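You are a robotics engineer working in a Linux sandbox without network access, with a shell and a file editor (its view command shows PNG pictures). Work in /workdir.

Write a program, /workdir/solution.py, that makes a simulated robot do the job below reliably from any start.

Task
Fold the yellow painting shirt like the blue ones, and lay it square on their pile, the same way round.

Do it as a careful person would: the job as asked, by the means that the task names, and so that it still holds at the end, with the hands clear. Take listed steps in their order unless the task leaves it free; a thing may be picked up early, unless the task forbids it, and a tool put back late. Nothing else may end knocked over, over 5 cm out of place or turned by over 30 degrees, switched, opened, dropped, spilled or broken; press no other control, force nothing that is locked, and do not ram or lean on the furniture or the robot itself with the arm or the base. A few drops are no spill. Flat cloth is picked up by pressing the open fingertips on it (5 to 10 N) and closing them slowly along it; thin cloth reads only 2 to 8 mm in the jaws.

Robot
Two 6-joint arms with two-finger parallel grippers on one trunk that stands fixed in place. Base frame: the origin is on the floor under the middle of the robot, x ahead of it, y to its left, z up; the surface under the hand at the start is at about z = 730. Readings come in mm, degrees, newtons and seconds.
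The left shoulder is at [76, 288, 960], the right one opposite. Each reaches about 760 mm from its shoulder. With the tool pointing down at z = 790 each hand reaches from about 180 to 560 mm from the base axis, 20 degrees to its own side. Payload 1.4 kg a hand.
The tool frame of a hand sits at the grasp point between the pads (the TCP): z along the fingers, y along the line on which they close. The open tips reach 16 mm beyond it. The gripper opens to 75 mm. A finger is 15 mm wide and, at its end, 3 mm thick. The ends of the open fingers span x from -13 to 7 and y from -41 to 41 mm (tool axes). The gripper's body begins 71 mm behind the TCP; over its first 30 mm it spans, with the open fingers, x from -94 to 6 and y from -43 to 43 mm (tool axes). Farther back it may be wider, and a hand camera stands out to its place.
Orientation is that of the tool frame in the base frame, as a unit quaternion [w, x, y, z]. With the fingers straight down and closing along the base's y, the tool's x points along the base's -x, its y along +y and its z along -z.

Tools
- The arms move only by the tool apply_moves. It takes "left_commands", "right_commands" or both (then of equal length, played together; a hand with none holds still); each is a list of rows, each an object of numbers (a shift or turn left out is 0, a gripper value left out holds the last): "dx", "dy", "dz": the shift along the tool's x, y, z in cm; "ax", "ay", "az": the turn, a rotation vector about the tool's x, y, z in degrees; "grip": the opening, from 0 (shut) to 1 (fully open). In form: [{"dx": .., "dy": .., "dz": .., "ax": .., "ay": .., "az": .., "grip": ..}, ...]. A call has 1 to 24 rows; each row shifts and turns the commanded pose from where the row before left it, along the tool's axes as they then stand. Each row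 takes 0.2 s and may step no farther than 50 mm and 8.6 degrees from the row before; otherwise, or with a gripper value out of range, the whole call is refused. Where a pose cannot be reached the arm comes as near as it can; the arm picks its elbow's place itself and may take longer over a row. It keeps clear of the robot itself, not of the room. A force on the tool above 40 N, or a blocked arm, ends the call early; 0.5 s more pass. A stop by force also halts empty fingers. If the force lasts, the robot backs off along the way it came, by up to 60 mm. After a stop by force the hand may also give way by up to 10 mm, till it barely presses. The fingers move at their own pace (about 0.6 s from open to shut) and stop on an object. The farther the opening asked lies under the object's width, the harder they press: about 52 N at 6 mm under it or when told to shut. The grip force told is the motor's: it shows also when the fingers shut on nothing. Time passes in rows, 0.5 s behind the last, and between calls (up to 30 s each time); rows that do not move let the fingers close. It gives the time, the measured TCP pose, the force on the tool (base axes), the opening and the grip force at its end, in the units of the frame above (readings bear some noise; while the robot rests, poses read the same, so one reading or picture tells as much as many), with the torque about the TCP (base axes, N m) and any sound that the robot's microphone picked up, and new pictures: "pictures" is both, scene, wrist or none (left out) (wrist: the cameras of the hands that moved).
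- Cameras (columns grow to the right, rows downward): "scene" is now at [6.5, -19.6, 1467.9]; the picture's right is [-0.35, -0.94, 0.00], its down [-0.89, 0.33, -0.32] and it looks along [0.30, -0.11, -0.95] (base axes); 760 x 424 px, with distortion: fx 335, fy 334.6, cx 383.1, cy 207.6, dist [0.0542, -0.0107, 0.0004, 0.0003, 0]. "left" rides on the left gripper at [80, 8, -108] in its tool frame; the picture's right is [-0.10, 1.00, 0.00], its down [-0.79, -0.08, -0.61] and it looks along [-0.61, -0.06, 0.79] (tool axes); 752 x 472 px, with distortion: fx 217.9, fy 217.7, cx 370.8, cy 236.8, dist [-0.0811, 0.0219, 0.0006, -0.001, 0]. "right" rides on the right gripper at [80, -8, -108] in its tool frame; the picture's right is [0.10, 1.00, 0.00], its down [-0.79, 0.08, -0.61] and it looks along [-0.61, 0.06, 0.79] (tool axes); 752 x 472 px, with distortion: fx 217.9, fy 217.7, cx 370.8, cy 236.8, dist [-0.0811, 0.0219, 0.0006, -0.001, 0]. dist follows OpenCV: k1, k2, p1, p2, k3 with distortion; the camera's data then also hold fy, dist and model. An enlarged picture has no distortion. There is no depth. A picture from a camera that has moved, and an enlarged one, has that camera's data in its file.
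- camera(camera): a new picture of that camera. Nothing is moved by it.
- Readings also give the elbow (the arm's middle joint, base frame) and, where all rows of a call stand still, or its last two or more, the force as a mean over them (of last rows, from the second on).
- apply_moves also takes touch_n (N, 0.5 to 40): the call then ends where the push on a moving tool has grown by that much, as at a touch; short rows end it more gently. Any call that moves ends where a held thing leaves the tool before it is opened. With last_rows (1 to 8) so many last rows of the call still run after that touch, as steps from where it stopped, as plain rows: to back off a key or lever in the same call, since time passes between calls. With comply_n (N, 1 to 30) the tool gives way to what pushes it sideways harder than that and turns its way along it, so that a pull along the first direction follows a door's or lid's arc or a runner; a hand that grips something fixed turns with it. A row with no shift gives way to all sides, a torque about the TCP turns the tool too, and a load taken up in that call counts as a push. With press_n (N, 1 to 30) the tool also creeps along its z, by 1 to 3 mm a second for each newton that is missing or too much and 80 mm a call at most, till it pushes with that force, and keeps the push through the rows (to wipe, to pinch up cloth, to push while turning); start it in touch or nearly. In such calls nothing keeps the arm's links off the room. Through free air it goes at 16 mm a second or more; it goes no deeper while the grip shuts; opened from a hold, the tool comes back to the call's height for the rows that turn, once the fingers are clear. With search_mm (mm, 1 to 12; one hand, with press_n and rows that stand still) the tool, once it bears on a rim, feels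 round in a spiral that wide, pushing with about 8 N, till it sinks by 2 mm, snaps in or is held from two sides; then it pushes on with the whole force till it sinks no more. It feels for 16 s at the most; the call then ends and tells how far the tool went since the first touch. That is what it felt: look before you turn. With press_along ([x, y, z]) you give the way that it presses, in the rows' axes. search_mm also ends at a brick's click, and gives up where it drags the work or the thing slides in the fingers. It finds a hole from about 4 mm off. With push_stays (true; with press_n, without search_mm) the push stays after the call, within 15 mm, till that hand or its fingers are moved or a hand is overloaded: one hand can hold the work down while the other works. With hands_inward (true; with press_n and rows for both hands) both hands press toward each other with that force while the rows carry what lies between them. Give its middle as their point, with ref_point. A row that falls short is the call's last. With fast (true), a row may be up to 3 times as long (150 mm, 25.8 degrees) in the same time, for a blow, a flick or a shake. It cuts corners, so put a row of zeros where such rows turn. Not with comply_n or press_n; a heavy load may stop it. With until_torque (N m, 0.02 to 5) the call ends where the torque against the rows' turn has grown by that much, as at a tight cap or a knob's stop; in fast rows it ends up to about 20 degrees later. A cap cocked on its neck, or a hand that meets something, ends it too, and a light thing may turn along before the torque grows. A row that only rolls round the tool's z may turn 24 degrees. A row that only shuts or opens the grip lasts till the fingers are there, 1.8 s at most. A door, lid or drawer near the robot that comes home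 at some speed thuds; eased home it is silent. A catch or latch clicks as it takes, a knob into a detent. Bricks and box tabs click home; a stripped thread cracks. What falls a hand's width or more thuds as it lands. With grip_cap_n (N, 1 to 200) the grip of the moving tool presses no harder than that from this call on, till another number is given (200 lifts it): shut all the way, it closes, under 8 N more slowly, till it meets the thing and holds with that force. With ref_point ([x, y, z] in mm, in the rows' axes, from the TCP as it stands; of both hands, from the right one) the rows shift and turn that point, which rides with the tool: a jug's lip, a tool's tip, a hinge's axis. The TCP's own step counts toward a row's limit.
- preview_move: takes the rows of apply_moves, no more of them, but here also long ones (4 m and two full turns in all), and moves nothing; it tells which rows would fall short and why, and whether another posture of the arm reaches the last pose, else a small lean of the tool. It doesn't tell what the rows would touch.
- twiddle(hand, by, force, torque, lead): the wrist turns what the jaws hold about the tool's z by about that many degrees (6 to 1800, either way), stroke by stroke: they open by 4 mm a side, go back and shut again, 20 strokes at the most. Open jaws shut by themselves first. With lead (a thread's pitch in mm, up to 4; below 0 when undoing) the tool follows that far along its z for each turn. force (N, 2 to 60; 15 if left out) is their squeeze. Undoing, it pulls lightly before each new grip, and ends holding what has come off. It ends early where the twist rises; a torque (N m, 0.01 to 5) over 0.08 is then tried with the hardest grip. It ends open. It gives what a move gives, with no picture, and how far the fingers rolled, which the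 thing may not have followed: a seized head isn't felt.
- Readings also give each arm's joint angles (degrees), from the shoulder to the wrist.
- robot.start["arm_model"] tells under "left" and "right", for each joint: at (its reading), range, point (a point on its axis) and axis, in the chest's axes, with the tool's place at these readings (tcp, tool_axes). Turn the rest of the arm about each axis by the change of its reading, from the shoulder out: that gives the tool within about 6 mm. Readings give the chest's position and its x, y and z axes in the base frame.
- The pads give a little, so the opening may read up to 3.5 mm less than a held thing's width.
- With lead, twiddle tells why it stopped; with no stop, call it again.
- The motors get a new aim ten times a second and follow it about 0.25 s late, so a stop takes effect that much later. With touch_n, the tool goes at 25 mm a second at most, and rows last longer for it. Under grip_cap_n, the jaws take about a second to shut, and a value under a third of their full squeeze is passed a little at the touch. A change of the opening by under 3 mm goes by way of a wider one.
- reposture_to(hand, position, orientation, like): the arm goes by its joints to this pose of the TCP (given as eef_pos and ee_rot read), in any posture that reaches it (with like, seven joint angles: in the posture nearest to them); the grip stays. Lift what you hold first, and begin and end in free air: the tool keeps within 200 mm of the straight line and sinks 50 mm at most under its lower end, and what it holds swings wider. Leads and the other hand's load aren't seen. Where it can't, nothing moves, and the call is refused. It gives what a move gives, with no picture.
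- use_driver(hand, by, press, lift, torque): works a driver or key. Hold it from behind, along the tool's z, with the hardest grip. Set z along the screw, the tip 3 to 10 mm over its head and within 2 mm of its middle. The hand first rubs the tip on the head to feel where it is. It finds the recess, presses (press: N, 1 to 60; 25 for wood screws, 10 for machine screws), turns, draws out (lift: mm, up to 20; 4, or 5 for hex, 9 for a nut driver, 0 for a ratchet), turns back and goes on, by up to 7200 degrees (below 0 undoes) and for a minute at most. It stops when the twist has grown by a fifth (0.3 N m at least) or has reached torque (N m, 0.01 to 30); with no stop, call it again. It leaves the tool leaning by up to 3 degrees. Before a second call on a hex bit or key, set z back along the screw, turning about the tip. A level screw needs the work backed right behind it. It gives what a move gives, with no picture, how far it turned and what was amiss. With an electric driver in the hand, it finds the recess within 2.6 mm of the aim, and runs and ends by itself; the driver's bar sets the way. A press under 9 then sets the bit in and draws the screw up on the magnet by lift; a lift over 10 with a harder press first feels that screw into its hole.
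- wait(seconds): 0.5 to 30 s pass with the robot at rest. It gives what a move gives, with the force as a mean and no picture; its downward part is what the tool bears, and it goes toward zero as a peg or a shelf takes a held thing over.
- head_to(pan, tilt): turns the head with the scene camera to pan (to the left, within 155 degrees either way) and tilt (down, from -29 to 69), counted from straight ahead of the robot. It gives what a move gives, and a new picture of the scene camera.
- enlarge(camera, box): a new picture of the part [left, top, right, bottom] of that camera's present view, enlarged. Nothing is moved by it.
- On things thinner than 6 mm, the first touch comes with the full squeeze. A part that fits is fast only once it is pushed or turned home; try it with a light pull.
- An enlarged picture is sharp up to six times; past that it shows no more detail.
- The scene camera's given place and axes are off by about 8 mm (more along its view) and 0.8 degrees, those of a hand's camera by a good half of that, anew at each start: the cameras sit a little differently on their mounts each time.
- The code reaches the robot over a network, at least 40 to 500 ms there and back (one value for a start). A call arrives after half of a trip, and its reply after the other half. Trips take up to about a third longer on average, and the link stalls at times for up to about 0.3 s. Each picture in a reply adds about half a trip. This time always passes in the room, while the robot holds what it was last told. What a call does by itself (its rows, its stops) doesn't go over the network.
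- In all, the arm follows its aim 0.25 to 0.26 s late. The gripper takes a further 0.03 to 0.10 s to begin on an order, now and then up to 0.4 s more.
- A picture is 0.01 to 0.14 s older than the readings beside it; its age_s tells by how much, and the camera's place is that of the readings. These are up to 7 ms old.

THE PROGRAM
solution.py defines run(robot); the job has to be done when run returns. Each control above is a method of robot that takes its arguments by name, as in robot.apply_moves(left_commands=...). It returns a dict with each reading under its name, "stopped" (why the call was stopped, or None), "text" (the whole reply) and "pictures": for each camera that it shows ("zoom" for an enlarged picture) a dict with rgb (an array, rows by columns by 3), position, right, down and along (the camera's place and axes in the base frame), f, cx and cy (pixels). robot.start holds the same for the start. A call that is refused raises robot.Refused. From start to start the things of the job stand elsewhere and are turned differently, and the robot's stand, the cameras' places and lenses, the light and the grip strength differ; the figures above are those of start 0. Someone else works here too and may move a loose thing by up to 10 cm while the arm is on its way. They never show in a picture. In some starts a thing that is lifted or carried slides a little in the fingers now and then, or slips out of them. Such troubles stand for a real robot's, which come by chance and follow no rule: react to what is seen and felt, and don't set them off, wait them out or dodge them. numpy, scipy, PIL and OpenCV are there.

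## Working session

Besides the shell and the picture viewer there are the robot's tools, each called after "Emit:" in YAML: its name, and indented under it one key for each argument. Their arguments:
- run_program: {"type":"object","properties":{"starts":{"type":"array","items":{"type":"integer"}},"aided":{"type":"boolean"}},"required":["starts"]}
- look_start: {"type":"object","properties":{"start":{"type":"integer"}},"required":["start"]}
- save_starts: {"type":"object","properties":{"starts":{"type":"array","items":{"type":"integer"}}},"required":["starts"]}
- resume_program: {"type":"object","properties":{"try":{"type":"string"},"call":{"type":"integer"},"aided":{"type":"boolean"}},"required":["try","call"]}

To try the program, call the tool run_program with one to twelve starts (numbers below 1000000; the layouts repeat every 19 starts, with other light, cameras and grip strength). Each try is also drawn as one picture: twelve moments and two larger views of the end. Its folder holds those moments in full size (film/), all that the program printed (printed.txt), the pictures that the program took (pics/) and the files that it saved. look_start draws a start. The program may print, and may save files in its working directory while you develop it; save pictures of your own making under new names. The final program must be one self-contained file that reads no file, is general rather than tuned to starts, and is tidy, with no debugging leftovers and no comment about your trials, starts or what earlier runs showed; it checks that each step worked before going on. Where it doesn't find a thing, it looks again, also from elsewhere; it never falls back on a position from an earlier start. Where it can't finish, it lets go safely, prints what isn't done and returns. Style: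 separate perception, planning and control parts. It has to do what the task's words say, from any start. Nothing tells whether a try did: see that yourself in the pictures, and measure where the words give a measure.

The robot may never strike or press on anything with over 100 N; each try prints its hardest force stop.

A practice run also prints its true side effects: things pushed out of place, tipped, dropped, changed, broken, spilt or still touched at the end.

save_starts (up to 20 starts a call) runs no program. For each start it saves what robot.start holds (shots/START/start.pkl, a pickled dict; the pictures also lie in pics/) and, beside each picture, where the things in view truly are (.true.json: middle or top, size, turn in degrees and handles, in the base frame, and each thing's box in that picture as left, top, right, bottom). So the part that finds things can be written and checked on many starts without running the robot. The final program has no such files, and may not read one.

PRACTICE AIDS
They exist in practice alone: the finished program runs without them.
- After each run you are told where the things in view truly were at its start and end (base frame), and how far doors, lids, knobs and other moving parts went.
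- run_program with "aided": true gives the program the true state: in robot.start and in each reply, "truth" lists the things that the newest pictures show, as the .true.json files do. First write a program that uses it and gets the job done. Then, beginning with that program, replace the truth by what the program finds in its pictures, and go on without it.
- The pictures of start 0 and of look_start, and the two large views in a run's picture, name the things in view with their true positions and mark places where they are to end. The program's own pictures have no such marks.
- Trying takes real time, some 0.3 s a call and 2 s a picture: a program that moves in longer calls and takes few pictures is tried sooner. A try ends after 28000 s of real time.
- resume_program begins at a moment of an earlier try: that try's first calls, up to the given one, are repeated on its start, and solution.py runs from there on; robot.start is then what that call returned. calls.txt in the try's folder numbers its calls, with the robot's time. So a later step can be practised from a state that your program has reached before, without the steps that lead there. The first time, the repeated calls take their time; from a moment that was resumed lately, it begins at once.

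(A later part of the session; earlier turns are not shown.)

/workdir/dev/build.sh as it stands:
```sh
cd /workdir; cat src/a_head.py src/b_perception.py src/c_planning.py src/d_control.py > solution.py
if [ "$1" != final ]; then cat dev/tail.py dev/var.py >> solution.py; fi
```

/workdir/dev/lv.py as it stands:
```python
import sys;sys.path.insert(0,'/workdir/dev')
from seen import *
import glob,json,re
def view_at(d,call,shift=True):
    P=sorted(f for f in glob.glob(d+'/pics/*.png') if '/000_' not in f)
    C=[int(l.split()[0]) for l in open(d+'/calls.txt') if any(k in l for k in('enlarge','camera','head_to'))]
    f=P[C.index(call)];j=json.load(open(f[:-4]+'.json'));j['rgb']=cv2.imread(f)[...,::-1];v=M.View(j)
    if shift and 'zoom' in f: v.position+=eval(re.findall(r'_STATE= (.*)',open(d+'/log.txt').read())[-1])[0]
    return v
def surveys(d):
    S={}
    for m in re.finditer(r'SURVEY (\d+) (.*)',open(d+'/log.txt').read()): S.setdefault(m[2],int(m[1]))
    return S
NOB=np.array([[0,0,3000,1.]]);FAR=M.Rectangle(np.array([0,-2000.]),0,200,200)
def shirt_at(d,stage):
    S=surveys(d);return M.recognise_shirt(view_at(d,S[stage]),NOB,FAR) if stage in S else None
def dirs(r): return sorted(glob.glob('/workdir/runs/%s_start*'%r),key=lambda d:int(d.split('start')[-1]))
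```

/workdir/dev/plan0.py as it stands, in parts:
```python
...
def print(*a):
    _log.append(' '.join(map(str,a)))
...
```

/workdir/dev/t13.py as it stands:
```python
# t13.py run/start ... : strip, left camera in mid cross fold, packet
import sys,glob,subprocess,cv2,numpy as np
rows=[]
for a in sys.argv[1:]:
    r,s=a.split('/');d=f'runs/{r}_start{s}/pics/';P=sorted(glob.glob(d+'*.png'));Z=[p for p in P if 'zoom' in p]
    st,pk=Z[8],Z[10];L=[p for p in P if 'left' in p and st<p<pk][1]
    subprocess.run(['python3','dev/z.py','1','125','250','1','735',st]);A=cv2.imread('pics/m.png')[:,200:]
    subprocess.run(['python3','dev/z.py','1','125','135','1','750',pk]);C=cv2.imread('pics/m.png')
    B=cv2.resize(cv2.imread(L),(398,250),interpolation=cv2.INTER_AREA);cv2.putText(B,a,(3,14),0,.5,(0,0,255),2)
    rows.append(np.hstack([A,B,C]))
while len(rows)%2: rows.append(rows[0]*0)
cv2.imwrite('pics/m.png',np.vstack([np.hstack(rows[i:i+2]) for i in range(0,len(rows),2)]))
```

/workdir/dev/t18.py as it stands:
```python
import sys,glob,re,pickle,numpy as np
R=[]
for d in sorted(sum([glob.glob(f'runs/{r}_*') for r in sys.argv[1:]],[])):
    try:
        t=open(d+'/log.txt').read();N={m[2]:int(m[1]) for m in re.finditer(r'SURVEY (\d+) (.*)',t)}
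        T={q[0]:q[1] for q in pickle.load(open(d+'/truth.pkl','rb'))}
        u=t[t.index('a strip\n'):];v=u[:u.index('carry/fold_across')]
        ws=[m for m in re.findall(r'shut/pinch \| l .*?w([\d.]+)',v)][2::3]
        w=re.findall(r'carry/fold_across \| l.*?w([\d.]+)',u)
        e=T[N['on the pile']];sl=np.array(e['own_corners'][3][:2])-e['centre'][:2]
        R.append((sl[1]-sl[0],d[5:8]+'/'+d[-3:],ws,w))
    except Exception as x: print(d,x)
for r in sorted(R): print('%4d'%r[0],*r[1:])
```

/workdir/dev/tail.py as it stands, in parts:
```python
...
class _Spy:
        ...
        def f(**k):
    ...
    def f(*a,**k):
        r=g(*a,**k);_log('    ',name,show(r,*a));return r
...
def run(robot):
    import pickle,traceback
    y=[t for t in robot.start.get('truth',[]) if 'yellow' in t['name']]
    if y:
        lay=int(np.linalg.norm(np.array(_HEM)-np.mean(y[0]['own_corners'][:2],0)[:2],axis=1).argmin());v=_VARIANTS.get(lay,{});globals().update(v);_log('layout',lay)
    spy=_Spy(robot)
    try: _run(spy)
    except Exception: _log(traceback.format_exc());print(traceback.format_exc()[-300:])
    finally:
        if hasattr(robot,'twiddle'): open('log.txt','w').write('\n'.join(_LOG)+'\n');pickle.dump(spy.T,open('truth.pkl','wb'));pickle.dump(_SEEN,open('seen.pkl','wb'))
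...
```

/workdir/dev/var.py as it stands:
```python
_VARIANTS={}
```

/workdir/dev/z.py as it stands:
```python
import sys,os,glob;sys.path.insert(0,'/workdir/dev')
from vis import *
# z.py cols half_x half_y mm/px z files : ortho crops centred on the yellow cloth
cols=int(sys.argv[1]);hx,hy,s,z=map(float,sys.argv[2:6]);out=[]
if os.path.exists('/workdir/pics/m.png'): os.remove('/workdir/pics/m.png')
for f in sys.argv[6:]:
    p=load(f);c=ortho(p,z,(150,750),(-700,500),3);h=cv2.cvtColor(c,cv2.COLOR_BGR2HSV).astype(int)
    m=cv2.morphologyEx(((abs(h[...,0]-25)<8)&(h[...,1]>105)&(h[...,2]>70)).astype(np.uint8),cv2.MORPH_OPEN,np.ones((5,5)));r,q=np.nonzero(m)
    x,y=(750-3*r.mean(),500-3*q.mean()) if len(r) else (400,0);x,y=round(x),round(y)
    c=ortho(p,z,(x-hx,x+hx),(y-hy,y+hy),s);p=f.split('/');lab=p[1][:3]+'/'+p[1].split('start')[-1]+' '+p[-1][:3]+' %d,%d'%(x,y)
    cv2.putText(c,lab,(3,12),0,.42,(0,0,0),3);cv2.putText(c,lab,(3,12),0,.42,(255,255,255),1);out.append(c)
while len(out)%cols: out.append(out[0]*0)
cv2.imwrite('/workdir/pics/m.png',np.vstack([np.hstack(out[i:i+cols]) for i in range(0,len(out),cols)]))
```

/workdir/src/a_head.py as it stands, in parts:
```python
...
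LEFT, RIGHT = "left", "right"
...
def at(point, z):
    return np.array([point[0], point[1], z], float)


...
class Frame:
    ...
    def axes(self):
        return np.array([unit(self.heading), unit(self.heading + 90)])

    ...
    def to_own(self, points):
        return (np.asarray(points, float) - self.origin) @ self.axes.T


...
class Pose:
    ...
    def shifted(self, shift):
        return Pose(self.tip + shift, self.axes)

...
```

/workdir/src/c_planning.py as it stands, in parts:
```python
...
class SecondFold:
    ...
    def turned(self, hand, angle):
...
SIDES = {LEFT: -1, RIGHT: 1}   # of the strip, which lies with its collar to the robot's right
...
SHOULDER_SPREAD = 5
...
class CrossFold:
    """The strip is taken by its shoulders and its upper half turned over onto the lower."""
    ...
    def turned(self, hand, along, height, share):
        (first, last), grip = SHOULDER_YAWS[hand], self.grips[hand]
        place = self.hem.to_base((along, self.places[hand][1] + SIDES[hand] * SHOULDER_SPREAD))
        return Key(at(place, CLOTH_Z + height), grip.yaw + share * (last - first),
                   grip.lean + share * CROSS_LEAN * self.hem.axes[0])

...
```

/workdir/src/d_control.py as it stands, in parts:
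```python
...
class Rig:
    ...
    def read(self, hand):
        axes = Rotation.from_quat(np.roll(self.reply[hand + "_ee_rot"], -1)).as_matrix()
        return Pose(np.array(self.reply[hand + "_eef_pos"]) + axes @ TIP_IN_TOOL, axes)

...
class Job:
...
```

Emit:
run_program:
  starts: [496,499,501,502,504,506,512,406,125,138,124,131]
  aided: true

```text
start 496: the program ran to its end; ended at 179 s after 96 calls; force stops 0; side effects: none; picture: runs/040_start496/film.png
truly, at the start (base frame, mm): yellow painting shirt middle [470.0, -23.0, 732.0], its own corners (two of the hem, then the upper outer ends) [[263.0, 173.0, 732.0], [218.0, -156.0, 732.0], [549.0, -289.0, 733.0], [618.0, 211.0, 733.0]], the middle of its top edge [671.0, -51.0, 732.0], 100% lying open; folded painting shirt middle [358.0, -483.0, 761.0], turned -89.0 degrees; folded painting shirt middle [356.0, -480.0, 740.0], turned -91.0 degrees
truly, at the end (base frame, mm): yellow painting shirt middle [351.0, -481.0, 784.0], its own corners (two of the hem, then the upper outer ends) [[423.0, -461.0, 781.0], [416.0, -504.0, 785.0], [403.0, -430.0, 786.0], [406.0, -504.0, 785.0]], the middle of its top edge [468.0, -488.0, 773.0], 28% lying open; folded painting shirt middle [357.0, -484.0, 761.0], turned -89.0 degrees; folded painting shirt middle [356.0, -480.0, 740.0], turned -91.0 degrees
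truly, parts that move: door lever turns from 0 (shut) to 40 (open) degrees: -0 at the start, -0 to -0 on the way, -0 at the end
Done: the shirt lies folded on the pile.

start 499: the program ran to its end; ended at 237 s after 106 calls; force stops 0; side effects: none; picture: runs/040_start499/film.png
truly, at the start (base frame, mm): yellow painting shirt middle [488.0, 107.0, 732.0], its own corners (two of the hem, then the upper outer ends) [[242.0, 251.0, 732.0], [274.0, -80.0, 732.0], [626.0, -133.0, 733.0], [578.0, 369.0, 733.0]], the middle of its top edge [690.0, 127.0, 732.0], 100% lying open; folded painting shirt middle [408.0, -383.0, 761.0], turned -89.0 degrees; folded painting shirt middle [406.0, -380.0, 740.0], turned -91.0 degrees
truly, at the end (base frame, mm): yellow painting shirt middle [395.0, -376.0, 783.0], its own corners (two of the hem, then the upper outer ends) [[462.0, -323.0, 783.0], [465.0, -390.0, 785.0], [446.0, -331.0, 790.0], [437.0, -401.0, 780.0]], the middle of its top edge [513.0, -373.0, 773.0], 29% lying open; folded painting shirt middle [407.0, -384.0, 761.0], turned -89.0 degrees; folded painting shirt middle [406.0, -380.0, 740.0], turned -91.0 degrees
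truly, parts that move: door lever turns from 0 (shut) to 40 (open) degrees: -0 at the start, -0 to -0 on the way, -0 at the end
Done: the shirt lies folded on the pile.

start 501: the program ran to its end; ended at 179 s after 101 calls; force stops 0; side effects: none; picture: runs/040_start501/film.png
truly, at the start (base frame, mm): yellow painting shirt middle [420.0, 84.0, 732.0], its own corners (two of the hem, then the upper outer ends) [[179.0, 237.0, 732.0], [199.0, -96.0, 732.0], [549.0, -161.0, 733.0], [520.0, 343.0, 733.0]], the middle of its top edge [623.0, 96.0, 732.0], 100% lying open; folded painting shirt middle [358.0, -383.0, 761.0], turned -89.0 degrees; folded painting shirt middle [356.0, -380.0, 740.0], turned -91.0 degrees
truly, at the end (base frame, mm): yellow painting shirt middle [344.0, -385.0, 785.0], its own corners (two of the hem, then the upper outer ends) [[426.0, -355.0, 780.0], [432.0, -391.0, 783.0], [384.0, -327.0, 789.0], [304.0, -382.0, 778.0]], the middle of its top edge [457.0, -376.0, 773.0], 25% lying open; folded painting shirt middle [357.0, -384.0, 761.0], turned -89.0 degrees; folded painting shirt middle [356.0, -380.0, 740.0], turned -91.0 degrees
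truly, parts that move: door lever turns from 0 (shut) to 40 (open) degrees: -0 at the start, -0 to -0 on the way, -0 at the end
Done: the shirt lies folded on the pile.

start 502: the program ran to its end; ended at 206 s after 107 calls; force stops 0; side effects: none; picture: runs/040_start502/film.png
truly, at the start (base frame, mm): yellow painting shirt middle [461.0, 57.0, 732.0], its own corners (two of the hem, then the upper outer ends) [[225.0, 217.0, 732.0], [235.0, -116.0, 732.0], [583.0, -192.0, 733.0], [568.0, 313.0, 733.0]], the middle of its top edge [664.0, 63.0, 732.0], 100% lying open; folded painting shirt middle [358.0, -383.0, 761.0], turned -89.0 degrees; folded painting shirt middle [356.0, -380.0, 740.0], turned -91.0 degrees
truly, at the end (base frame, mm): yellow painting shirt middle [344.0, -383.0, 784.0], its own corners (two of the hem, then the upper outer ends) [[401.0, -338.0, 781.0], [402.0, -388.0, 783.0], [400.0, -337.0, 793.0], [330.0, -310.0, 781.0]], the middle of its top edge [469.0, -379.0, 773.0], 30% lying open; folded painting shirt middle [358.0, -383.0, 761.0], turned -89.0 degrees; folded painting shirt middle [356.0, -380.0, 740.0], turned -91.0 degrees
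truly, parts that move: door lever turns from 0 (shut) to 40 (open) degrees: -0 at the start, -0 to -0 on the way, -0 at the end
Done: the shirt lies folded on the pile.

start 504: the program ran to its end; ended at 171 s after 94 calls; force stops 0; side effects: none; picture: runs/040_start504/film.png
truly, at the start (base frame, mm): yellow painting shirt middle [447.0, 97.0, 732.0], its own corners (two of the hem, then the upper outer ends) [[247.0, 300.0, 732.0], [191.0, -29.0, 732.0], [518.0, -171.0, 733.0], [602.0, 327.0, 733.0]], the middle of its top edge [647.0, 63.0, 732.0], 100% lying open; folded painting shirt middle [358.0, -333.0, 761.0], turned -89.0 degrees; folded painting shirt middle [356.0, -330.0, 740.0], turned -91.0 degrees
truly, at the end (base frame, mm): yellow painting shirt middle [342.0, -334.0, 784.0], its own corners (two of the hem, then the upper outer ends) [[422.0, -305.0, 781.0], [414.0, -364.0, 781.0], [401.0, -298.0, 788.0], [321.0, -284.0, 783.0]], the middle of its top edge [462.0, -335.0, 773.0], 28% lying open; folded painting shirt middle [358.0, -333.0, 761.0], turned -89.0 degrees; folded painting shirt middle [356.0, -330.0, 740.0], turned -91.0 degrees
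truly, parts that move: door lever turns from 0 (shut) to 40 (open) degrees: -0 at the start, -0 to -0 on the way, -0 at the end
Done: the shirt lies folded on the pile.

start 506: the program ran to its end; ended at 173 s after 94 calls; force stops 0; side effects: none; picture: runs/040_start506/film.png
truly, at the start (base frame, mm): yellow painting shirt middle [443.0, -54.0, 732.0], its own corners (two of the hem, then the upper outer ends) [[187.0, 71.0, 732.0], [243.0, -257.0, 732.0], [599.0, -283.0, 733.0], [513.0, 214.0, 733.0]], the middle of its top edge [643.0, -20.0, 732.0], 100% lying open; folded painting shirt middle [358.0, -483.0, 761.0], turned -89.0 degrees; folded painting shirt middle [356.0, -480.0, 740.0], turned -91.0 degrees
truly, at the end (base frame, mm): yellow painting shirt middle [345.0, -483.0, 785.0], its own corners (two of the hem, then the upper outer ends) [[422.0, -443.0, 786.0], [430.0, -515.0, 785.0], [397.0, -441.0, 801.0], [335.0, -457.0, 777.0]], the middle of its top edge [457.0, -490.0, 773.0], 27% lying open; door lever middle [39.0, 501.0, 1021.0], turned to -0.0 degrees (shut 0.0, open 40.0); folded painting shirt middle [357.0, -483.0, 761.0], turned -89.0 degrees; folded painting shirt middle [356.0, -480.0, 740.0], turned -91.0 degrees
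truly, parts that move: door lever turns from 0 (shut) to 40 (open) degrees: -0 at the start, -0 to -0 on the way, -0 at the end
Done: the shirt lies folded on the pile.

start 512: the program ran to its end; ended at 171 s after 95 calls; force stops 0; side effects: none; picture: runs/040_start512/film.png
truly, at the start (base frame, mm): yellow painting shirt middle [480.0, 33.0, 732.0], its own corners (two of the hem, then the upper outer ends) [[263.0, 219.0, 732.0], [235.0, -113.0, 732.0], [573.0, -228.0, 733.0], [616.0, 275.0, 733.0]], the middle of its top edge [682.0, 16.0, 732.0], 100% lying open; folded painting shirt middle [358.0, -433.0, 761.0], turned -89.0 degrees; folded painting shirt middle [356.0, -430.0, 740.0], turned -91.0 degrees
truly, at the end (base frame, mm): yellow painting shirt middle [347.0, -427.0, 784.0], its own corners (two of the hem, then the upper outer ends) [[425.0, -403.0, 781.0], [429.0, -447.0, 787.0], [391.0, -378.0, 785.0], [381.0, -460.0, 781.0]], the middle of its top edge [459.0, -441.0, 775.0], 26% lying open; folded painting shirt middle [358.0, -433.0, 761.0], turned -89.0 degrees; folded painting shirt middle [356.0, -430.0, 740.0], turned -91.0 degrees
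truly, parts that move: door lever turns from 0 (shut) to 40 (open) degrees: -0 at the start, -0 to -0 on the way, -0 at the end
Done: the shirt lies folded on the pile.

start 406: the program ran to its end; ended at 202 s after 109 calls; force stops 0; side effects: none; picture: runs/040_start406/film.png
truly, at the start (base frame, mm): yellow painting shirt middle [420.0, 84.0, 732.0], its own corners (two of the hem, then the upper outer ends) [[179.0, 237.0, 732.0], [199.0, -96.0, 732.0], [549.0, -161.0, 733.0], [520.0, 343.0, 733.0]], the middle of its top edge [623.0, 96.0, 732.0], 100% lying open; folded painting shirt middle [358.0, -383.0, 761.0], turned -89.0 degrees; folded painting shirt middle [356.0, -380.0, 740.0], turned -91.0 degrees
truly, at the end (base frame, mm): yellow painting shirt middle [334.0, -387.0, 785.0], its own corners (two of the hem, then the upper outer ends) [[409.0, -360.0, 779.0], [399.0, -386.0, 779.0], [395.0, -332.0, 790.0], [289.0, -387.0, 781.0]], the middle of its top edge [458.0, -349.0, 773.0], 26% lying open; folded painting shirt middle [358.0, -383.0, 761.0], turned -89.0 degrees; folded painting shirt middle [356.0, -380.0, 740.0], turned -91.0 degrees
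truly, parts that move: door lever turns from 0 (shut) to 40 (open) degrees: -0 at the start, -0 to -0 on the way, -0 at the end
Not done: the shirt is on the pile, but an edge is off the pile's by 27 mm

start 125: the program ran to its end; ended at 186 s after 101 calls; force stops 0; side effects: none; picture: runs/040_start125/film.png
truly, at the start (base frame, mm): yellow painting shirt middle [443.0, 35.0, 732.0], its own corners (two of the hem, then the upper outer ends) [[226.0, 220.0, 732.0], [199.0, -112.0, 732.0], [537.0, -225.0, 733.0], [578.0, 278.0, 733.0]], the middle of its top edge [645.0, 19.0, 732.0], 100% lying open; folded painting shirt middle [358.0, -383.0, 761.0], turned -89.0 degrees; folded painting shirt middle [356.0, -380.0, 740.0], turned -91.0 degrees
truly, at the end (base frame, mm): yellow painting shirt middle [342.0, -384.0, 785.0], its own corners (two of the hem, then the upper outer ends) [[413.0, -358.0, 781.0], [408.0, -398.0, 782.0], [393.0, -332.0, 799.0], [332.0, -342.0, 781.0]], the middle of its top edge [459.0, -379.0, 776.0], 26% lying open; folded painting shirt middle [356.0, -386.0, 761.0], turned -90.0 degrees; folded painting shirt middle [356.0, -380.0, 740.0], turned -92.0 degrees
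truly, parts that move: door lever turns from 0 (shut) to 40 (open) degrees: -0 at the start, -0 to -0 on the way, -0 at the end
Done: the shirt lies folded on the pile.

start 138: the program ran to its end; ended at 199 s after 96 calls; force stops 0; side effects: none; picture: runs/040_start138/film.png
truly, at the start (base frame, mm): yellow painting shirt middle [488.0, 107.0, 732.0], its own corners (two of the hem, then the upper outer ends) [[242.0, 251.0, 732.0], [274.0, -80.0, 732.0], [626.0, -133.0, 733.0], [578.0, 369.0, 733.0]], the middle of its top edge [690.0, 127.0, 732.0], 100% lying open; folded painting shirt middle [408.0, -383.0, 761.0], turned -89.0 degrees; folded painting shirt middle [406.0, -380.0, 740.0], turned -91.0 degrees; door lever middle [89.0, 601.0, 1021.0], turned to -0.0 degrees (shut 0.0, open 40.0)
truly, at the end (base frame, mm): yellow painting shirt middle [398.0, -381.0, 784.0], its own corners (two of the hem, then the upper outer ends) [[465.0, -355.0, 781.0], [472.0, -382.0, 779.0], [441.0, -324.0, 785.0], [431.0, -407.0, 780.0]], the middle of its top edge [521.0, -382.0, 773.0], 28% lying open; folded painting shirt middle [408.0, -383.0, 761.0], turned -89.0 degrees; folded painting shirt middle [406.0, -380.0, 740.0], turned -91.0 degrees
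truly, parts that move: door lever turns from 0 (shut) to 40 (open) degrees: -0 at the start, -0 to -0 on the way, -0 at the end
Done: the shirt lies folded on the pile.

start 124: the program ran to its end; ended at 222 s after 101 calls; force stops 0; side effects: none; picture: runs/040_start124/film.png
truly, at the start (base frame, mm): yellow painting shirt middle [447.0, 97.0, 732.0], its own corners (two of the hem, then the upper outer ends) [[247.0, 300.0, 732.0], [191.0, -29.0, 732.0], [518.0, -171.0, 733.0], [602.0, 326.0, 733.0]], the middle of its top edge [647.0, 63.0, 732.0], 100% lying open; folded painting shirt middle [358.0, -333.0, 761.0], turned -89.0 degrees; folded painting shirt middle [356.0, -330.0, 740.0], turned -91.0 degrees
truly, at the end (base frame, mm): yellow painting shirt middle [340.0, -330.0, 784.0], its own corners (two of the hem, then the upper outer ends) [[395.0, -306.0, 780.0], [405.0, -336.0, 782.0], [390.0, -273.0, 789.0], [379.0, -321.0, 777.0]], the middle of its top edge [472.0, -324.0, 773.0], 29% lying open; folded painting shirt middle [357.0, -335.0, 761.0], turned -90.0 degrees; folded painting shirt middle [356.0, -330.0, 740.0], turned -92.0 degrees
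truly, parts that move: door lever turns from 0 (shut) to 40 (open) degrees: -0 at the start, -0 to -0 on the way, -0 at the end
Done: the shirt lies folded on the pile.

start 131: the program ran to its end; ended at 200 s after 101 calls; force stops 0; side effects: none; picture: runs/040_start131/film.png
truly, at the start (base frame, mm): yellow painting shirt middle [460.0, 155.0, 732.0], its own corners (two of the hem, then the upper outer ends) [[240.0, 336.0, 732.0], [219.0, 4.0, 732.0], [559.0, -104.0, 733.0], [591.0, 400.0, 733.0]], the middle of its top edge [663.0, 143.0, 732.0], 100% lying open; folded painting shirt middle [358.0, -333.0, 761.0], turned -89.0 degrees; folded painting shirt middle [356.0, -330.0, 740.0], turned -91.0 degrees
truly, at the end (base frame, mm): yellow painting shirt middle [347.0, -338.0, 784.0], its own corners (two of the hem, then the upper outer ends) [[423.0, -319.0, 781.0], [425.0, -349.0, 782.0], [397.0, -295.0, 792.0], [365.0, -253.0, 791.0]], the middle of its top edge [472.0, -359.0, 774.0], 29% lying open; folded painting shirt middle [358.0, -333.0, 761.0], turned -89.0 degrees; folded painting shirt middle [356.0, -330.0, 740.0], turned -91.0 degrees
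truly, parts that move: door lever turns from 0 (shut) to 40 (open) degrees: -0 at the start, -0 to -0 on the way, -0 at the end
Done: the shirt lies folded on the pile.
```

```bash
cd /workdir && python3 dev/t18.py 040; grep -h TROUBLE runs/040*/log.txt; cat dev/all.sh dev/three.sh; sh dev/all.sh 040 >/dev/null; sh dev/three.sh; python3 dev/judge.py 040
```

```text
 -78 040/496 ['2.9', '3.9'] ['2.6', '2.5']
 -67 040/499 ['2.3', '2.8', '3.2', '4.8'] ['4.6', '4.6']
 -67 040/512 ['2.2', '4.3'] ['3.2', '3.2']
 -59 040/138 ['2.1', '3.9'] ['3.9', '3.6']
 -30 040/124 ['2.3', '3.6', '5.3'] ['5.3', '5.3']
  36 040/506 ['3.4', '5.7'] ['3.4', '3.4']
  43 040/501 ['3.4', '4.5'] ['4.2', '2.9']
  45 040/406 ['3.8', '5.6'] ['5.4', '5.4']
  52 040/125 ['2.2', '5.9'] ['3.5', '3.5']
  67 040/131 ['3.2', '4.8'] ['4.7', '4.7']
  71 040/504 ['3.1', '4.4'] ['4.1', '4.1']
  87 040/502 ['2.8', '3.2', '3.4'] ['3.2', '2.8']
cd /workdir; date; python3 dev/w.py $1 | sed 's/t2 //g' | cut -c1-200; python3 dev/z.py 4 125 250 1.15 735 $(python3 dev/st.py $1 s); cp pics/m.png pics/m2.png; python3 dev/z.py 6 135 145 1 750 $(python3 dev/st.py $1 p); cp pics/m.png pics/m1.png;  python3 dev/z.py 6 150 135 0.85 780 $(python3 dev/st.py $1 e)
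cd /workdir; python3 - <<'P'
import cv2,numpy as np
S,P,E=[cv2.imread(f'pics/{n}.png') for n in('m2','m1','m')]
def cut(im,c,r): h,w=im.shape[0]//r,im.shape[1]//c;return [im[i*h:i*h+h,j*w:j*w+w] for i in range(r) for j in range(c)]
f=lambda a:cv2.resize(a,(int(a.shape[1]*190/a.shape[0]),190),interpolation=cv2.INTER_AREA)
T=[np.hstack([f(s[:,200:]),f(p),f(e)]) for s,p,e in zip(cut(S,4,3),cut(P,6,2),cut(E,6,2))]
cv2.imwrite('pics/m3.png',np.vstack([np.hstack(T[i:i+3]) for i in range(0,12,3)]))
P
t124 pile 213x188 shirt 223x183 full [241. 192.] turn +4 worst corner 16 out 6 collar 11
t125 pile 213x187 shirt 214x172 full [234. 179.] turn +3 worst corner 19 out 4 collar 14
t131 pile 213x188 shirt 212x185 full [232. 190.] turn -1 worst corner 14 out 6 collar 13
t138 pile 214x189 shirt 216x187 full [234. 197.] turn +2 worst corner 13 out 6 collar 13
t406 pile 214x189 shirt 222x171 full [247. 178.] turn +6 worst corner 27 out 4 collar 20
t496 pile 215x190 shirt 216x185 full [237. 195.] turn +1 worst corner 12 out 5 collar 16
t499 pile 211x185 shirt 210x190 full [226. 200.] turn +2 worst corner 9 out 6 collar 11
t501 pile 215x190 shirt 205x180 full [225. 187.] turn +6 worst corner 20 out 5 collar 14
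t502 pile 214x189 shirt 219x197 full [244. 212.] turn +2 worst corner 12 out 11 collar 19
t504 pile 212x187 shirt 211x189 full [231. 197.] turn -0 worst corner 9 out 5 collar 14
t506 pile 213x188 shirt 202x193 full [231. 201.] turn +6 worst corner 21 out 9 collar 19
t512 pile 213x188 shirt 208x189 full [230. 197.] turn -1 worst corner 8 out 4 collar 17
```

View /workdir/pics/m3.png

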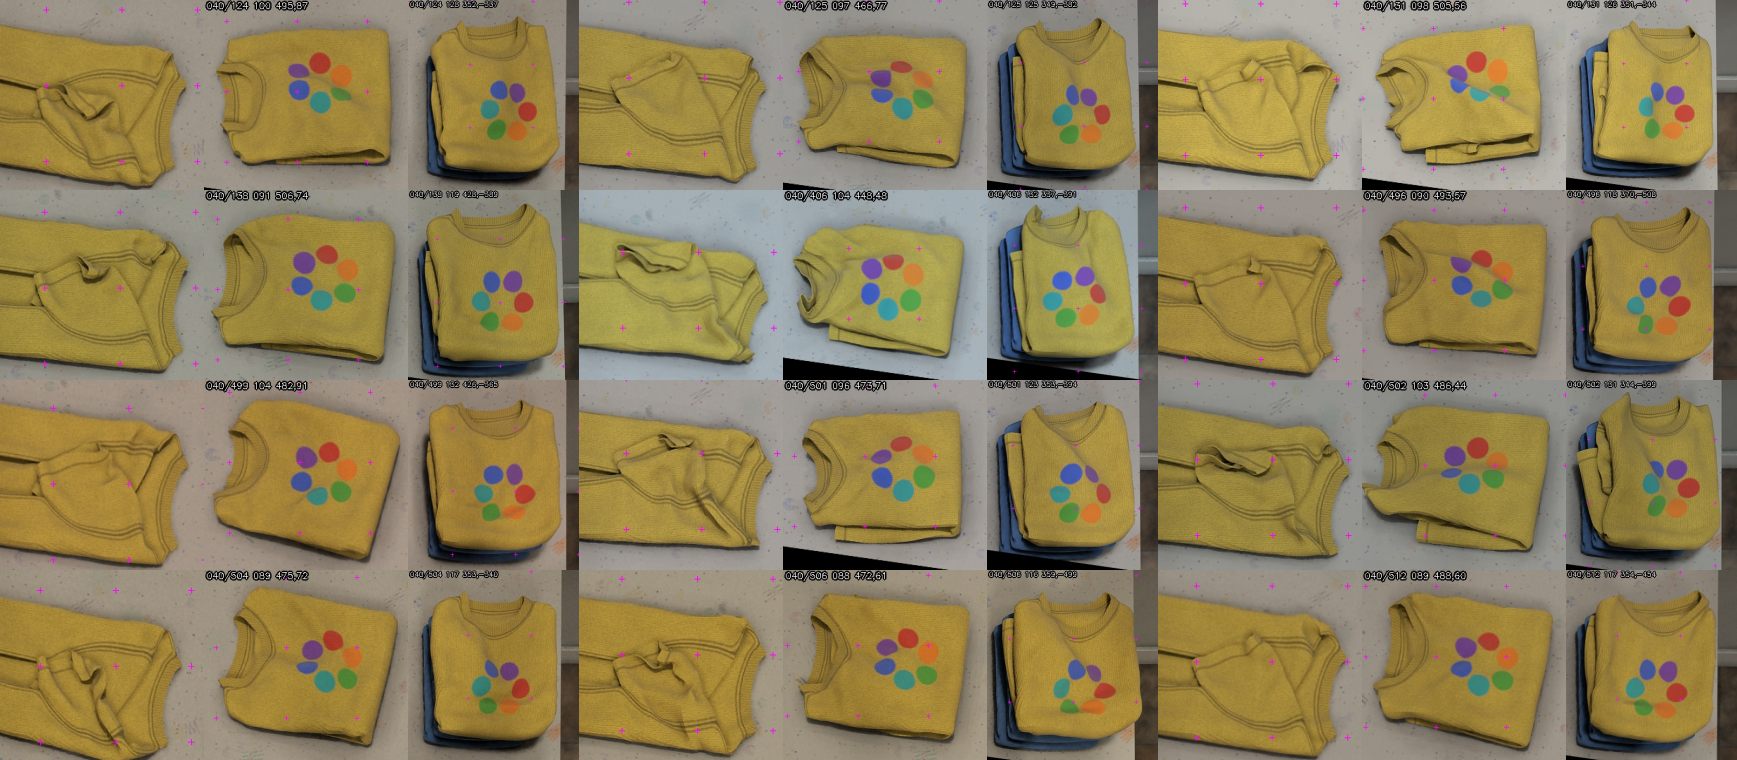

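```bash
cd /workdir && cat dev/var21.py | cut -c1-300; for d in runs/0*; do grep -h "CROSS_WAY *=" $d/solution.py | sed "s|^|${d:5:3} |" | cut -c1-220; done | sort -u; for s in 406 502 501 131; do grep -B1 "SURVEY.*a strip" runs/040_start$s/log.txt | cut -c1-300; done; cat dev/z.py; cat dev/hv.py
```

```text
_A=dict(SHOULDER_YAWS={'left':(85,95),'right':(138,138)})
_B=dict(SHOULDER_YAWS={'left':(85,95),'right':(130,60)})
_C=dict(SHOULDER_YAWS={'left':(50,125),'right':(138,70)},COLLAR_INSETS={'left':(-36,-12),'right':(-38,12)})
_D=dict(SHOULDER_YAWS={'left':(70,110),'right':(165,110)},COLLAR_INSETS={'left':(-34,-4),'right':(-36,12)})
_a={}
_b=dict(FLAP_ENDS={'left':(-74,12),'right':(22,45)},FLAP_ARCHES={'left':26,'right':60},FLAP_RELEASE=40)
_c=dict(FLAP_STROKES={'left':(0,42),'right':(-22,44)},FLAP_INSETS={'left':(24,17),'right':(-8,22)},FLAP_YAWS={'left':0,'right':165})
_VARIANTS={1:{**_A,**_b},2:{**_B,**_c},3:{**_C,**_a},4:{**_D,**_b},7:{**_A,**_c},8:{**_B,**_a},10:{**_C,**_b},14:{**_D,**_c},16:{**_B,**_b},18:{**_C,**_c},13:{**_B,**_b},9:{**_A,**_a}}
017 CROSS_WAY = ((345, 110), (250, 130), (170, 130), (110, 85), (50, 28))   # from the hem, and how high
017 _lo=dict(CROSS_WAY=((365,80),(250,90),(150,85),(90,60),(50,28)));_hi=dict(CROSS_WAY=((345,110),(250,165),(195,170),(120,95),(50,28)))
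018 CROSS_WAY = ((345, 110), (250, 130), (170, 130), (110, 85), (50, 28))   # from the hem, and how high
020 CROSS_WAY = ((345, 110), (250, 130), (160, 130), (90, 85), (24, 28))   # from the hem, and how high
021 CROSS_WAY = ((230, 130), (130, 130), (50, 85), (-16, 28))   # from the hem, and how high
022 CROSS_WAY = ((230, 130), (130, 130), (50, 85), (-16, 28))   # from the hem, and how high
023 CROSS_WAY = ((230, 130), (130, 130), (70, 85), (10, 28))   # from the hem, and how high
024 CROSS_WAY = ((230, 130), (130, 130), (62, 85), (0, 28))   # from the hem, and how high
025 CROSS_WAY = ((230, 130, 0.3), (120, 124, 0.7), (62, 85, 1), (-6, 28, 1))
026 CROSS_WAY = ((230, 130, 0.3), (120, 124, 0.7), (62, 85, 1), (-13, 28, 1))
027 CROSS_WAY = ((230, 130, 0.3), (120, 124, 0.7), (62, 85, 1), (-11, 28, 1))
028 CROSS_WAY = ((230, 130, 0.3), (120, 124, 0.7), (62, 85, 1), (-11, 28, 1))
029 CROSS_WAY = ((230, 130, 0.3), (120, 124, 0.7), (62, 85, 1), (-11, 28, 1))
030 CROSS_WAY = ((230, 130, 0.3), (120, 124, 0.7), (62, 85, 1), (-14, 28, 1))
031 CROSS_WAY = ((230, 130, 0.3), (120, 124, 0.7), (62, 85, 1), (-19, 28, 1))
032 CROSS_WAY = ((230, 130, 0.3), (120, 124, 0.7), (62, 85, 1), (-19, 28, 1))
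032 _B=dict(_A,CROSS_WAY=((235,165,0.3),(135,162,0.7),(62,100,1),(-19,28,1)))
033 CROSS_WAY = ((230, 130, 0.3), (120, 124, 0.7), (62, 85, 1), (-19, 28, 1))
034 CROSS_WAY = ((230, 130, 0.3), (120, 124, 0.7), (62, 85, 1), (-19, 28, 1))
034 _B=dict(_A,CROSS_WAY=((235,165,0.3),(135,162,0.7),(62,100,1),(-19,28,1)))
035 CROSS_WAY = ((230, 130, 0.3), (120, 124, 0.7), (62, 85, 1), (-19, 28, 1))
035 _B=dict(_A,CROSS_WAY=((235,165,0.3),(135,162,0.7),(62,100,1),(-19,28,1)))
036 CROSS_WAY = ((230, 130, 0.3), (120, 124, 0.7), (62, 85, 1), (-19, 28, 1))
037 CROSS_WAY = ((230, 130, 0.3), (120, 124, 0.7), (62, 85, 1), (-19, 28, 1))
038 CROSS_WAY = ((230, 130, 0.3), (120, 124, 0.7), (62, 85, 1), (-19, 28, 1))
039 CROSS_WAY = ((230, 130, 0.3), (120, 124, 0.7), (62, 85, 1), (-19, 28, 1))
040 CROSS_WAY = ((230, 130, 0.3), (120, 124, 0.7), (62, 85, 1), (-19, 28, 1))
_STATE= [[22.4, 0.6, 13.1], [[[1.46, -0.17, -0.13, 0.67, -2.61, 2.43, 16.87, -0.57, -1.61], [2.7, -2.0, -5.8]], [[-0.01, -0.33, -0.57, -7.63, -0.93, 0.16, -18.59, -7.12, 1.37], [-5.5, -3.9, 5.2]]]]
SURVEY 60 a strip
_STATE= [[16.6, 5.2, -1.0], [[[0.67, -0.33, 0.06, -0.84, -1.82, -1.66, -0.5, 2.78, -1.53], [-1.3, 2.7, -0.4]], [[-0.67, 0.08, -0.01, -0.72, 1.79, -1.51, -0.11, -9.72, -1.15], [-2.9, -1.5, 1.9]]]]
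SURVEY 52 a strip
_STATE= [[26.1, -4.0, 1.5], [[[1.76, -0.36, 0.33, -0.05, -3.01, 2.21, 14.89, -0.9, -1.84], [0.1, 4.7, -1.0]], [[0.11, -0.2, -0.9, -7.62, -1.59, -0.28, -21.07, -7.03, 2.65], [-5.3, -0.7, 2.6]]]]
SURVEY 53 a strip
_STATE= [[-1.9, 10.7, 26.4], [[[-0.22, -0.28, -0.14, 0.77, 1.81, 0.54, 2.77, 2.82, -0.34], [4.6, -6.8, -3.0]], [[0.27, 0.28, 0.11, -0.21, -0.47, -2.03, 2.86, -6.11, -1.21], [-6.4, -0.3, 1.8]]]]
SURVEY 52 a strip
import sys,os,glob;sys.path.insert(0,'/workdir/dev')
from vis import *
# z.py cols half_x half_y mm/px z files : ortho crops centred on the yellow cloth
cols=int(sys.argv[1]);hx,hy,s,z=map(float,sys.argv[2:6]);out=[]
if os.path.exists('/workdir/pics/m.png'): os.remove('/workdir/pics/m.png')
for f in sys.argv[6:]:
    p=load(f);c=ortho(p,z,(150,750),(-700,500),3);h=cv2.cvtColor(c,cv2.COLOR_BGR2HSV).astype(int)
    m=cv2.morphologyEx(((abs(h[...,0]-25)<8)&(h[...,1]>105)&(h[...,2]>70)).astype(np.uint8),cv2.MORPH_OPEN,np.ones((5,5)));r,q=np.nonzero(m)
    x,y=(750-3*r.mean(),500-3*q.mean()) if len(r) else (400,0);x,y=round(x),round(y)
    c=ortho(p,z,(x-hx,x+hx),(y-hy,y+hy),s);p=f.split('/');lab=p[1][:3]+'/'+p[1].split('start')[-1]+' '+p[-1][:3]+' %d,%d'%(x,y)
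    cv2.putText(c,lab,(3,12),0,.42,(0,0,0),3);cv2.putText(c,lab,(3,12),0,.42,(255,255,255),1);out.append(c)
while len(out)%cols: out.append(out[0]*0)
cv2.imwrite('/workdir/pics/m.png',np.vstack([np.hstack(out[i:i+cols]) for i in range(0,len(out),cols)]))
from lv import *
def hand_view(d,call,hand):
    v=view_at(d,call);s=1 if hand=='left' else -1
    C=np.array([[-.1*s,1,0],[-.79,-.08*s,-.61],[-.61,-.06*s,.79]]);u,_,w=np.linalg.svd(C);C=u@w
    axes=v.axes.T@C;tcp=v.position-axes@[80,8*s,-108];read=M.Pose(tcp+axes@M.TIP_IN_TOOL,axes)
    st=eval(re.findall(r'_STATE= (.*)',open(d+'/log.txt').read())[-1])[1][s<0];e=M.HandError(hand);e.causes,e.camera=map(np.array,st)
    v.position=v.position+axes@e.camera;g=e.as_true(read);t=g.axes@axes.T
    v.position,v.axes=g.tip+t@(v.position-read.tip),v.axes@t.T
    return v,g
def held(d,k,hand): return int(re.findall(r'HELD (\d+)',open(d+'/log.txt').read())[k-1])-(hand=='left')
def ortho(v,frame,z,al,ac,s=1.):
    A,B=np.meshgrid(np.arange(*al,s),np.arange(ac[1],ac[0],-s));P=frame.to_base(np.c_[A.ravel(),B.ravel()]);P=np.c_[P,np.full(len(P),z)]
    uv=v.pixels(P).astype(np.float32);uv[(P-v.position)@v.axes[2]<.35*np.linalg.norm(P-v.position,axis=1)]=-9;uv=uv.reshape(*A.shape,2)
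    return cv2.remap(v.rgb,uv[...,0],uv[...,1],cv2.INTER_LINEAR)[...,::-1].copy()
def sheet(out,cols):
    while len(out)%cols: out.append(out[0]*0)
    cv2.imwrite('/workdir/pics/m.png',np.vstack([np.hstack(out[i:i+cols]) for i in range(0,len(out),cols)]))grep: runs/002_start1/solution.py: No such file or directory
```

```bash
cd /workdir && python3 dev/t13.py 040/406 040/502 040/501 040/131 040/125 040/504 040/496 040/512 040/138 040/499
```

```text
(no output)
```

View /workdir/pics/m.png

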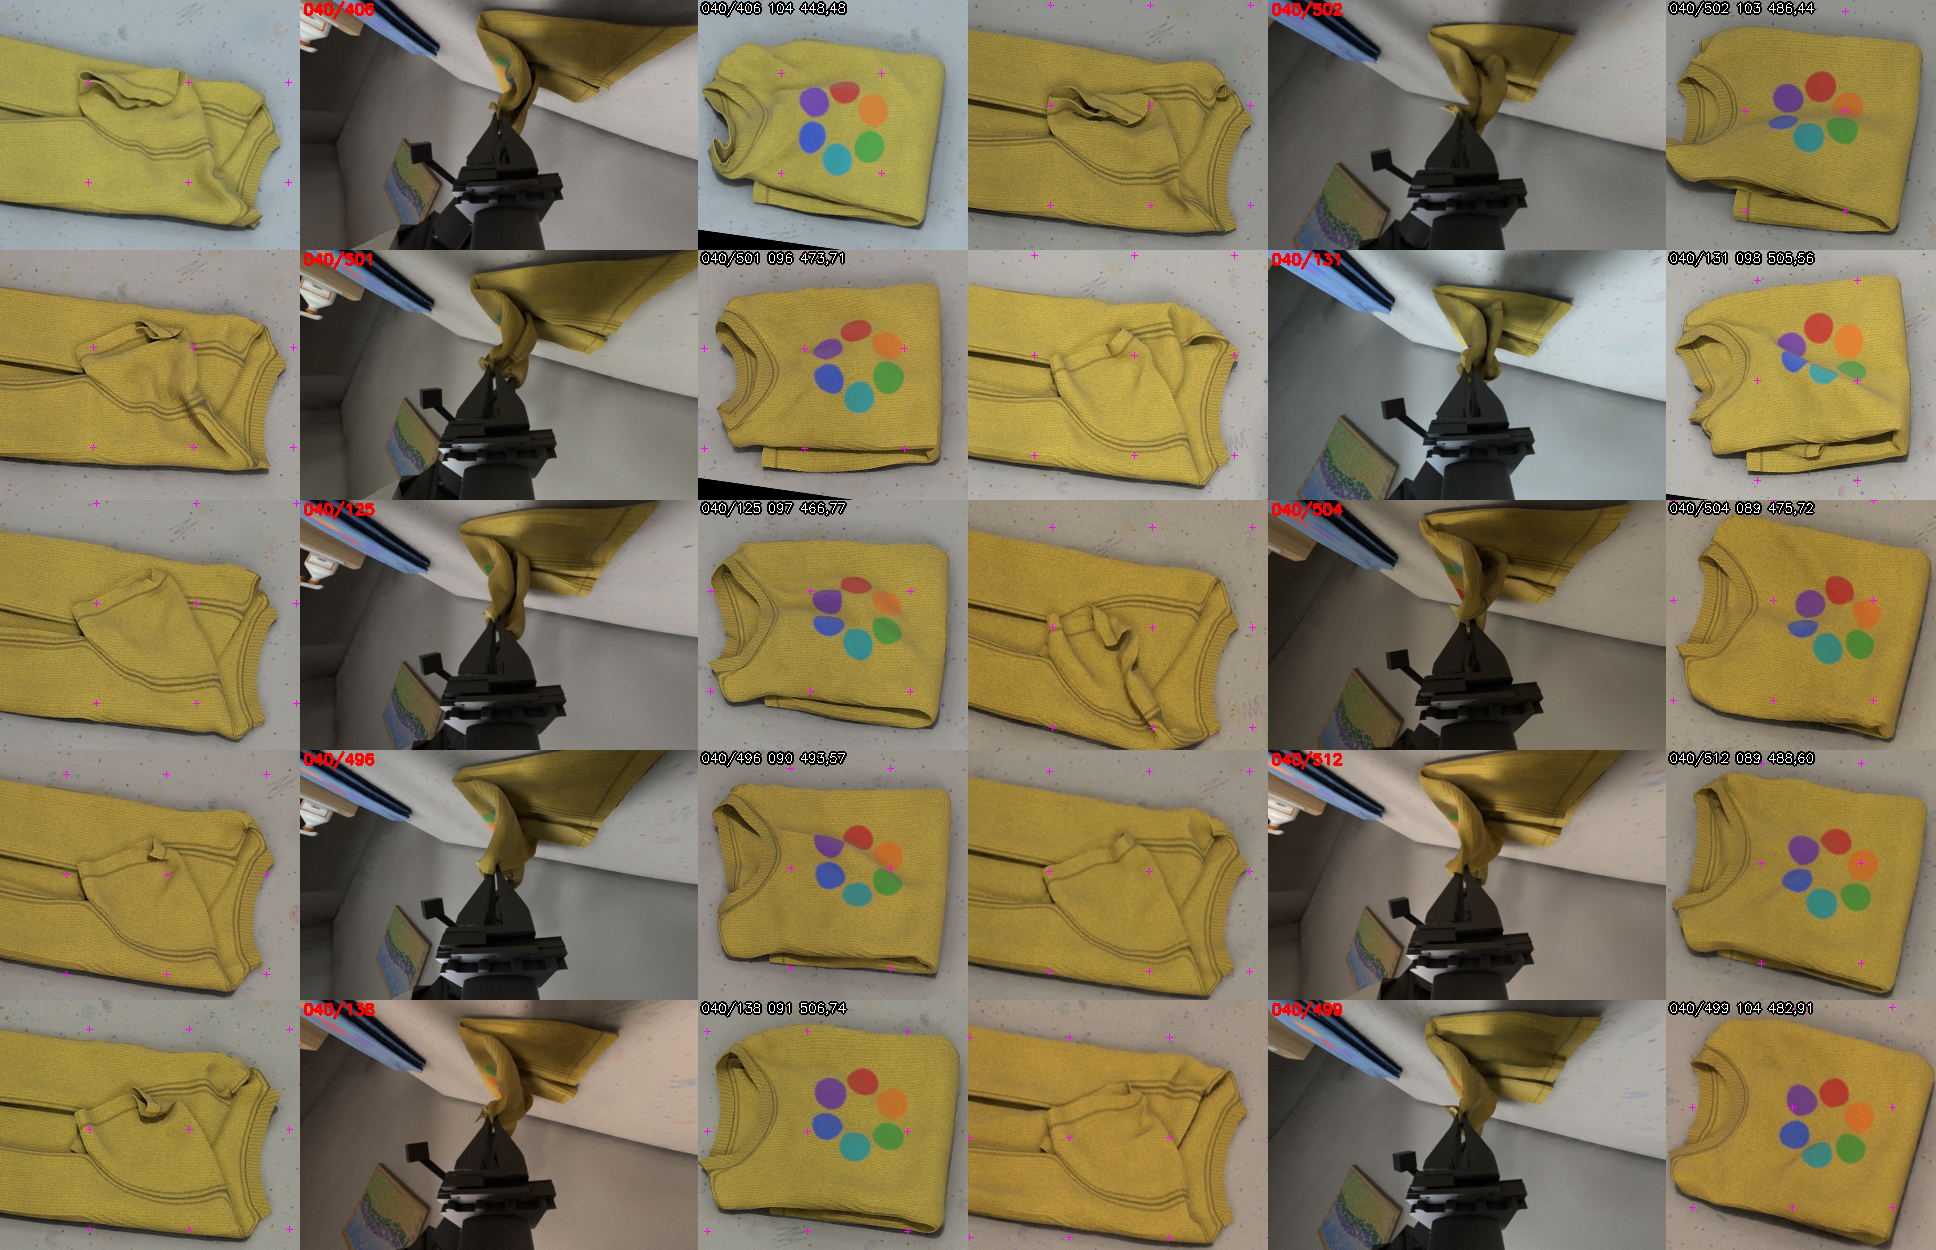

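```bash
cd /workdir && cat > dev/xf.py <<'E'
# xf.py run/start 'python overrides' : dev build that resumes at the strip and stops at the packet
import sys,re,subprocess
r,s=sys.argv[1].split('/');t=open(f'/workdir/runs/{r}_start{s}/log.txt').read()
m=re.search(r'_STATE= (.*)\nSURVEY (\d+) a strip',t)
open('/workdir/dev/var.py','w').write(f'''_VARIANTS={{}}
_STATE={m[1]}
_PICS=False
def _over(self, along, height, share, lead=0, drop=0, side=0):
    middle = np.mean([place[0] for place in self.places.values()])
    k={{hand: self.turned(hand, self.drawn + along + middle - place[0] + SIDES[hand]*lead/2, height + SIDES[hand]*drop/2, share) for hand, place in self.places.items()}}
    w=abs(self.places[LEFT][1]-self.places[RIGHT][1])+2*SHOULDER_SPREAD;n=(w-np.sqrt(w*w-lead**2-drop**2))/2
    return {{h:q.shifted(at((-SIDES[h]*n-side)*self.hem.axes[1],0)) for h,q in k.items()}}
CrossFold.over=_over
def _stop(self,shirt):
    t=self.rig.robot.T[-1][1];f=shirt.frame
    print('packet %.0fx%.0f'%(f.length,f.width),'corners',np.c_[f.to_own(np.array(t['own_corners'])[:,:2]),np.array(t['own_corners'])[:,2]-730].round().tolist(),'neck',f.to_own(t['neck'][:2]).round());raise SystemError('stop')
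Job.stack=_stop
{sys.argv[2]}
''')
subprocess.run(['sh','/workdir/dev/build.sh']);print('resume at call',int(m[2])-2)
E
sed -i "s/    except Exception: _log(traceback.format_exc());print/    except SystemError: pass\n    except Exception: _log(traceback.format_exc());print/" dev/tail.py
python3 dev/xf.py 040/131 'CROSS_WAY=((250,85,0.3),(125,70,0.7),(55,55,1),(-19,28,1))'; sed -n 48,53p runs/040_start131/calls.txt; sed -n '/a strip$/,/SURVEY.*folded$/p' runs/040_start131/log.txt | cut -c1-190
```

```text
resume at call 50
48 98.9 s apply_moves
49 101.4 s apply_moves
50 108.2 s apply_moves
51 108.5 s enlarge
52 108.8 s enlarge
53 115.3 s apply_moves
SURVEY 52 a strip
53 115s travel/take | l [ 399. -159.  813.] F[-0.  1.  3.] w38.1 | r [ 518. -164.  826.] F[-8. -3.  1.] w38.0
     locate_hand [-11.1   3.4  -0.3] [ 0.2 -0.  -0.8] q0.95
     locate_hand [1.5 4.  2. ] [0.6 0.2 0.3] q1.00
56 118s touch/pinch | l [ 397. -157.  767.] F[-6. 10.  2.] w38.1 | r [ 519. -162.  778.] F[0. 0. 1.] w38.0
57 120s touch/pinch | l [ 398. -159.  752.] F[-5.  9.  7.] w38.1 | r [ 512. -164.  750.] F[-1. -0.  3.] w38.1
     miss [ 1.9 -3.  11.5] [-5.4 -1.5 -2.4] elbow 72.2 85.0
58 121s shut/pinch | l [ 398. -158.  752.] F[-0. -1.  6.] w38.0 | r [ 513. -166.  749.] F[-8. -3.  8.] w38.0
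59 122s shut/pinch | l [ 399. -154.  752.] F[-4.  6.  7.] w3.2 | r [ 510. -161.  750.] F[ 0. -0.  6.] w2.7
60 124s shut/pinch | l [ 400. -156.  756.] F[ 1.  1. -0.] w3.2 | r [ 508. -162.  756.] F[ 5.  1. -3.] w2.6
61 125s pinch/take | l [ 398. -156.  755.] F[ 0. -0.  0.] w38.1
62 126s touch/pinch | l [ 395. -154.  766.] F[ 0. -2.  2.] w43.2
63 128s touch/pinch | l [ 402. -161.  753.] F[ 3. -7.  4.] w43.2
     miss [ 6.3 -5.1 12.1] elbow 70.0
64 129s shut/pinch | l [ 401. -160.  752.] F[ 2. -4.  7.] w43.2
65 130s shut/pinch | l [ 402. -157.  752.] F[ 4. -6.  5.] w5.2
66 131s shut/pinch | l [ 403. -157.  756.] F[-1.  1.  1.] w4.8
67 137s carry/fold_across | l [418.   8. 866.] F[ 7. -5. -2.] w4.7 | r [528. -12. 871.] F[0. 1. 0.] w2.6
     side_edges [13.4 13.8]
     side_edges [-64.  125.8]
     side_edges [-83.   89.5]
     side_edges [-86.   91.3]
69 140s carry/fold_across | l [443. 134. 772.] F[ 0. -1.  1.] w4.7 | r [548. 107. 771.] F[ 3.  2. -1.] w2.6
70 141s settle/fold_across | l [443. 133. 773.] F[3. 0. 1.] w4.7 | r [554. 111. 772.] F[ 2.  4. -2.] w2.6
HELD 72
73 144s let_go/fold_across | l [428. 177. 766.] F[ 2. -0. -2.] w27.7 | r [581. 159. 780.] F[-13. -10.   2.] w27.6
74 146s let_go/fold_across | l [404. 207. 849.] F[ 2. -2. -2.] w27.7 | r [582. 152. 875.] F[13. 13. -1.] w27.6
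75 154s travel/park | l [268. 354. 977.] F[ 2. -0. -2.] w27.7 | r [ 158. -531.  988.] F[-2.  6. -4.] w27.6
     fit_rectangle Y [522.4  69.3] h96.9 221x182
     recognise_shirt ('folded', 39293)
_STATE= [[-1.9, 10.7, 26.4], [[[-0.22, -0.28, -0.14, 0.77, 1.81, 0.54, 2.77, 2.82, -0.34], [4.6, -6.8, -3.0]], [[0.27, 0.28, 0.11, -0.21, -0.47, -2.03, 2.86, -6.11, -1.21], [-6.4, -0.3, 1.8]
SURVEY 77 folded
```

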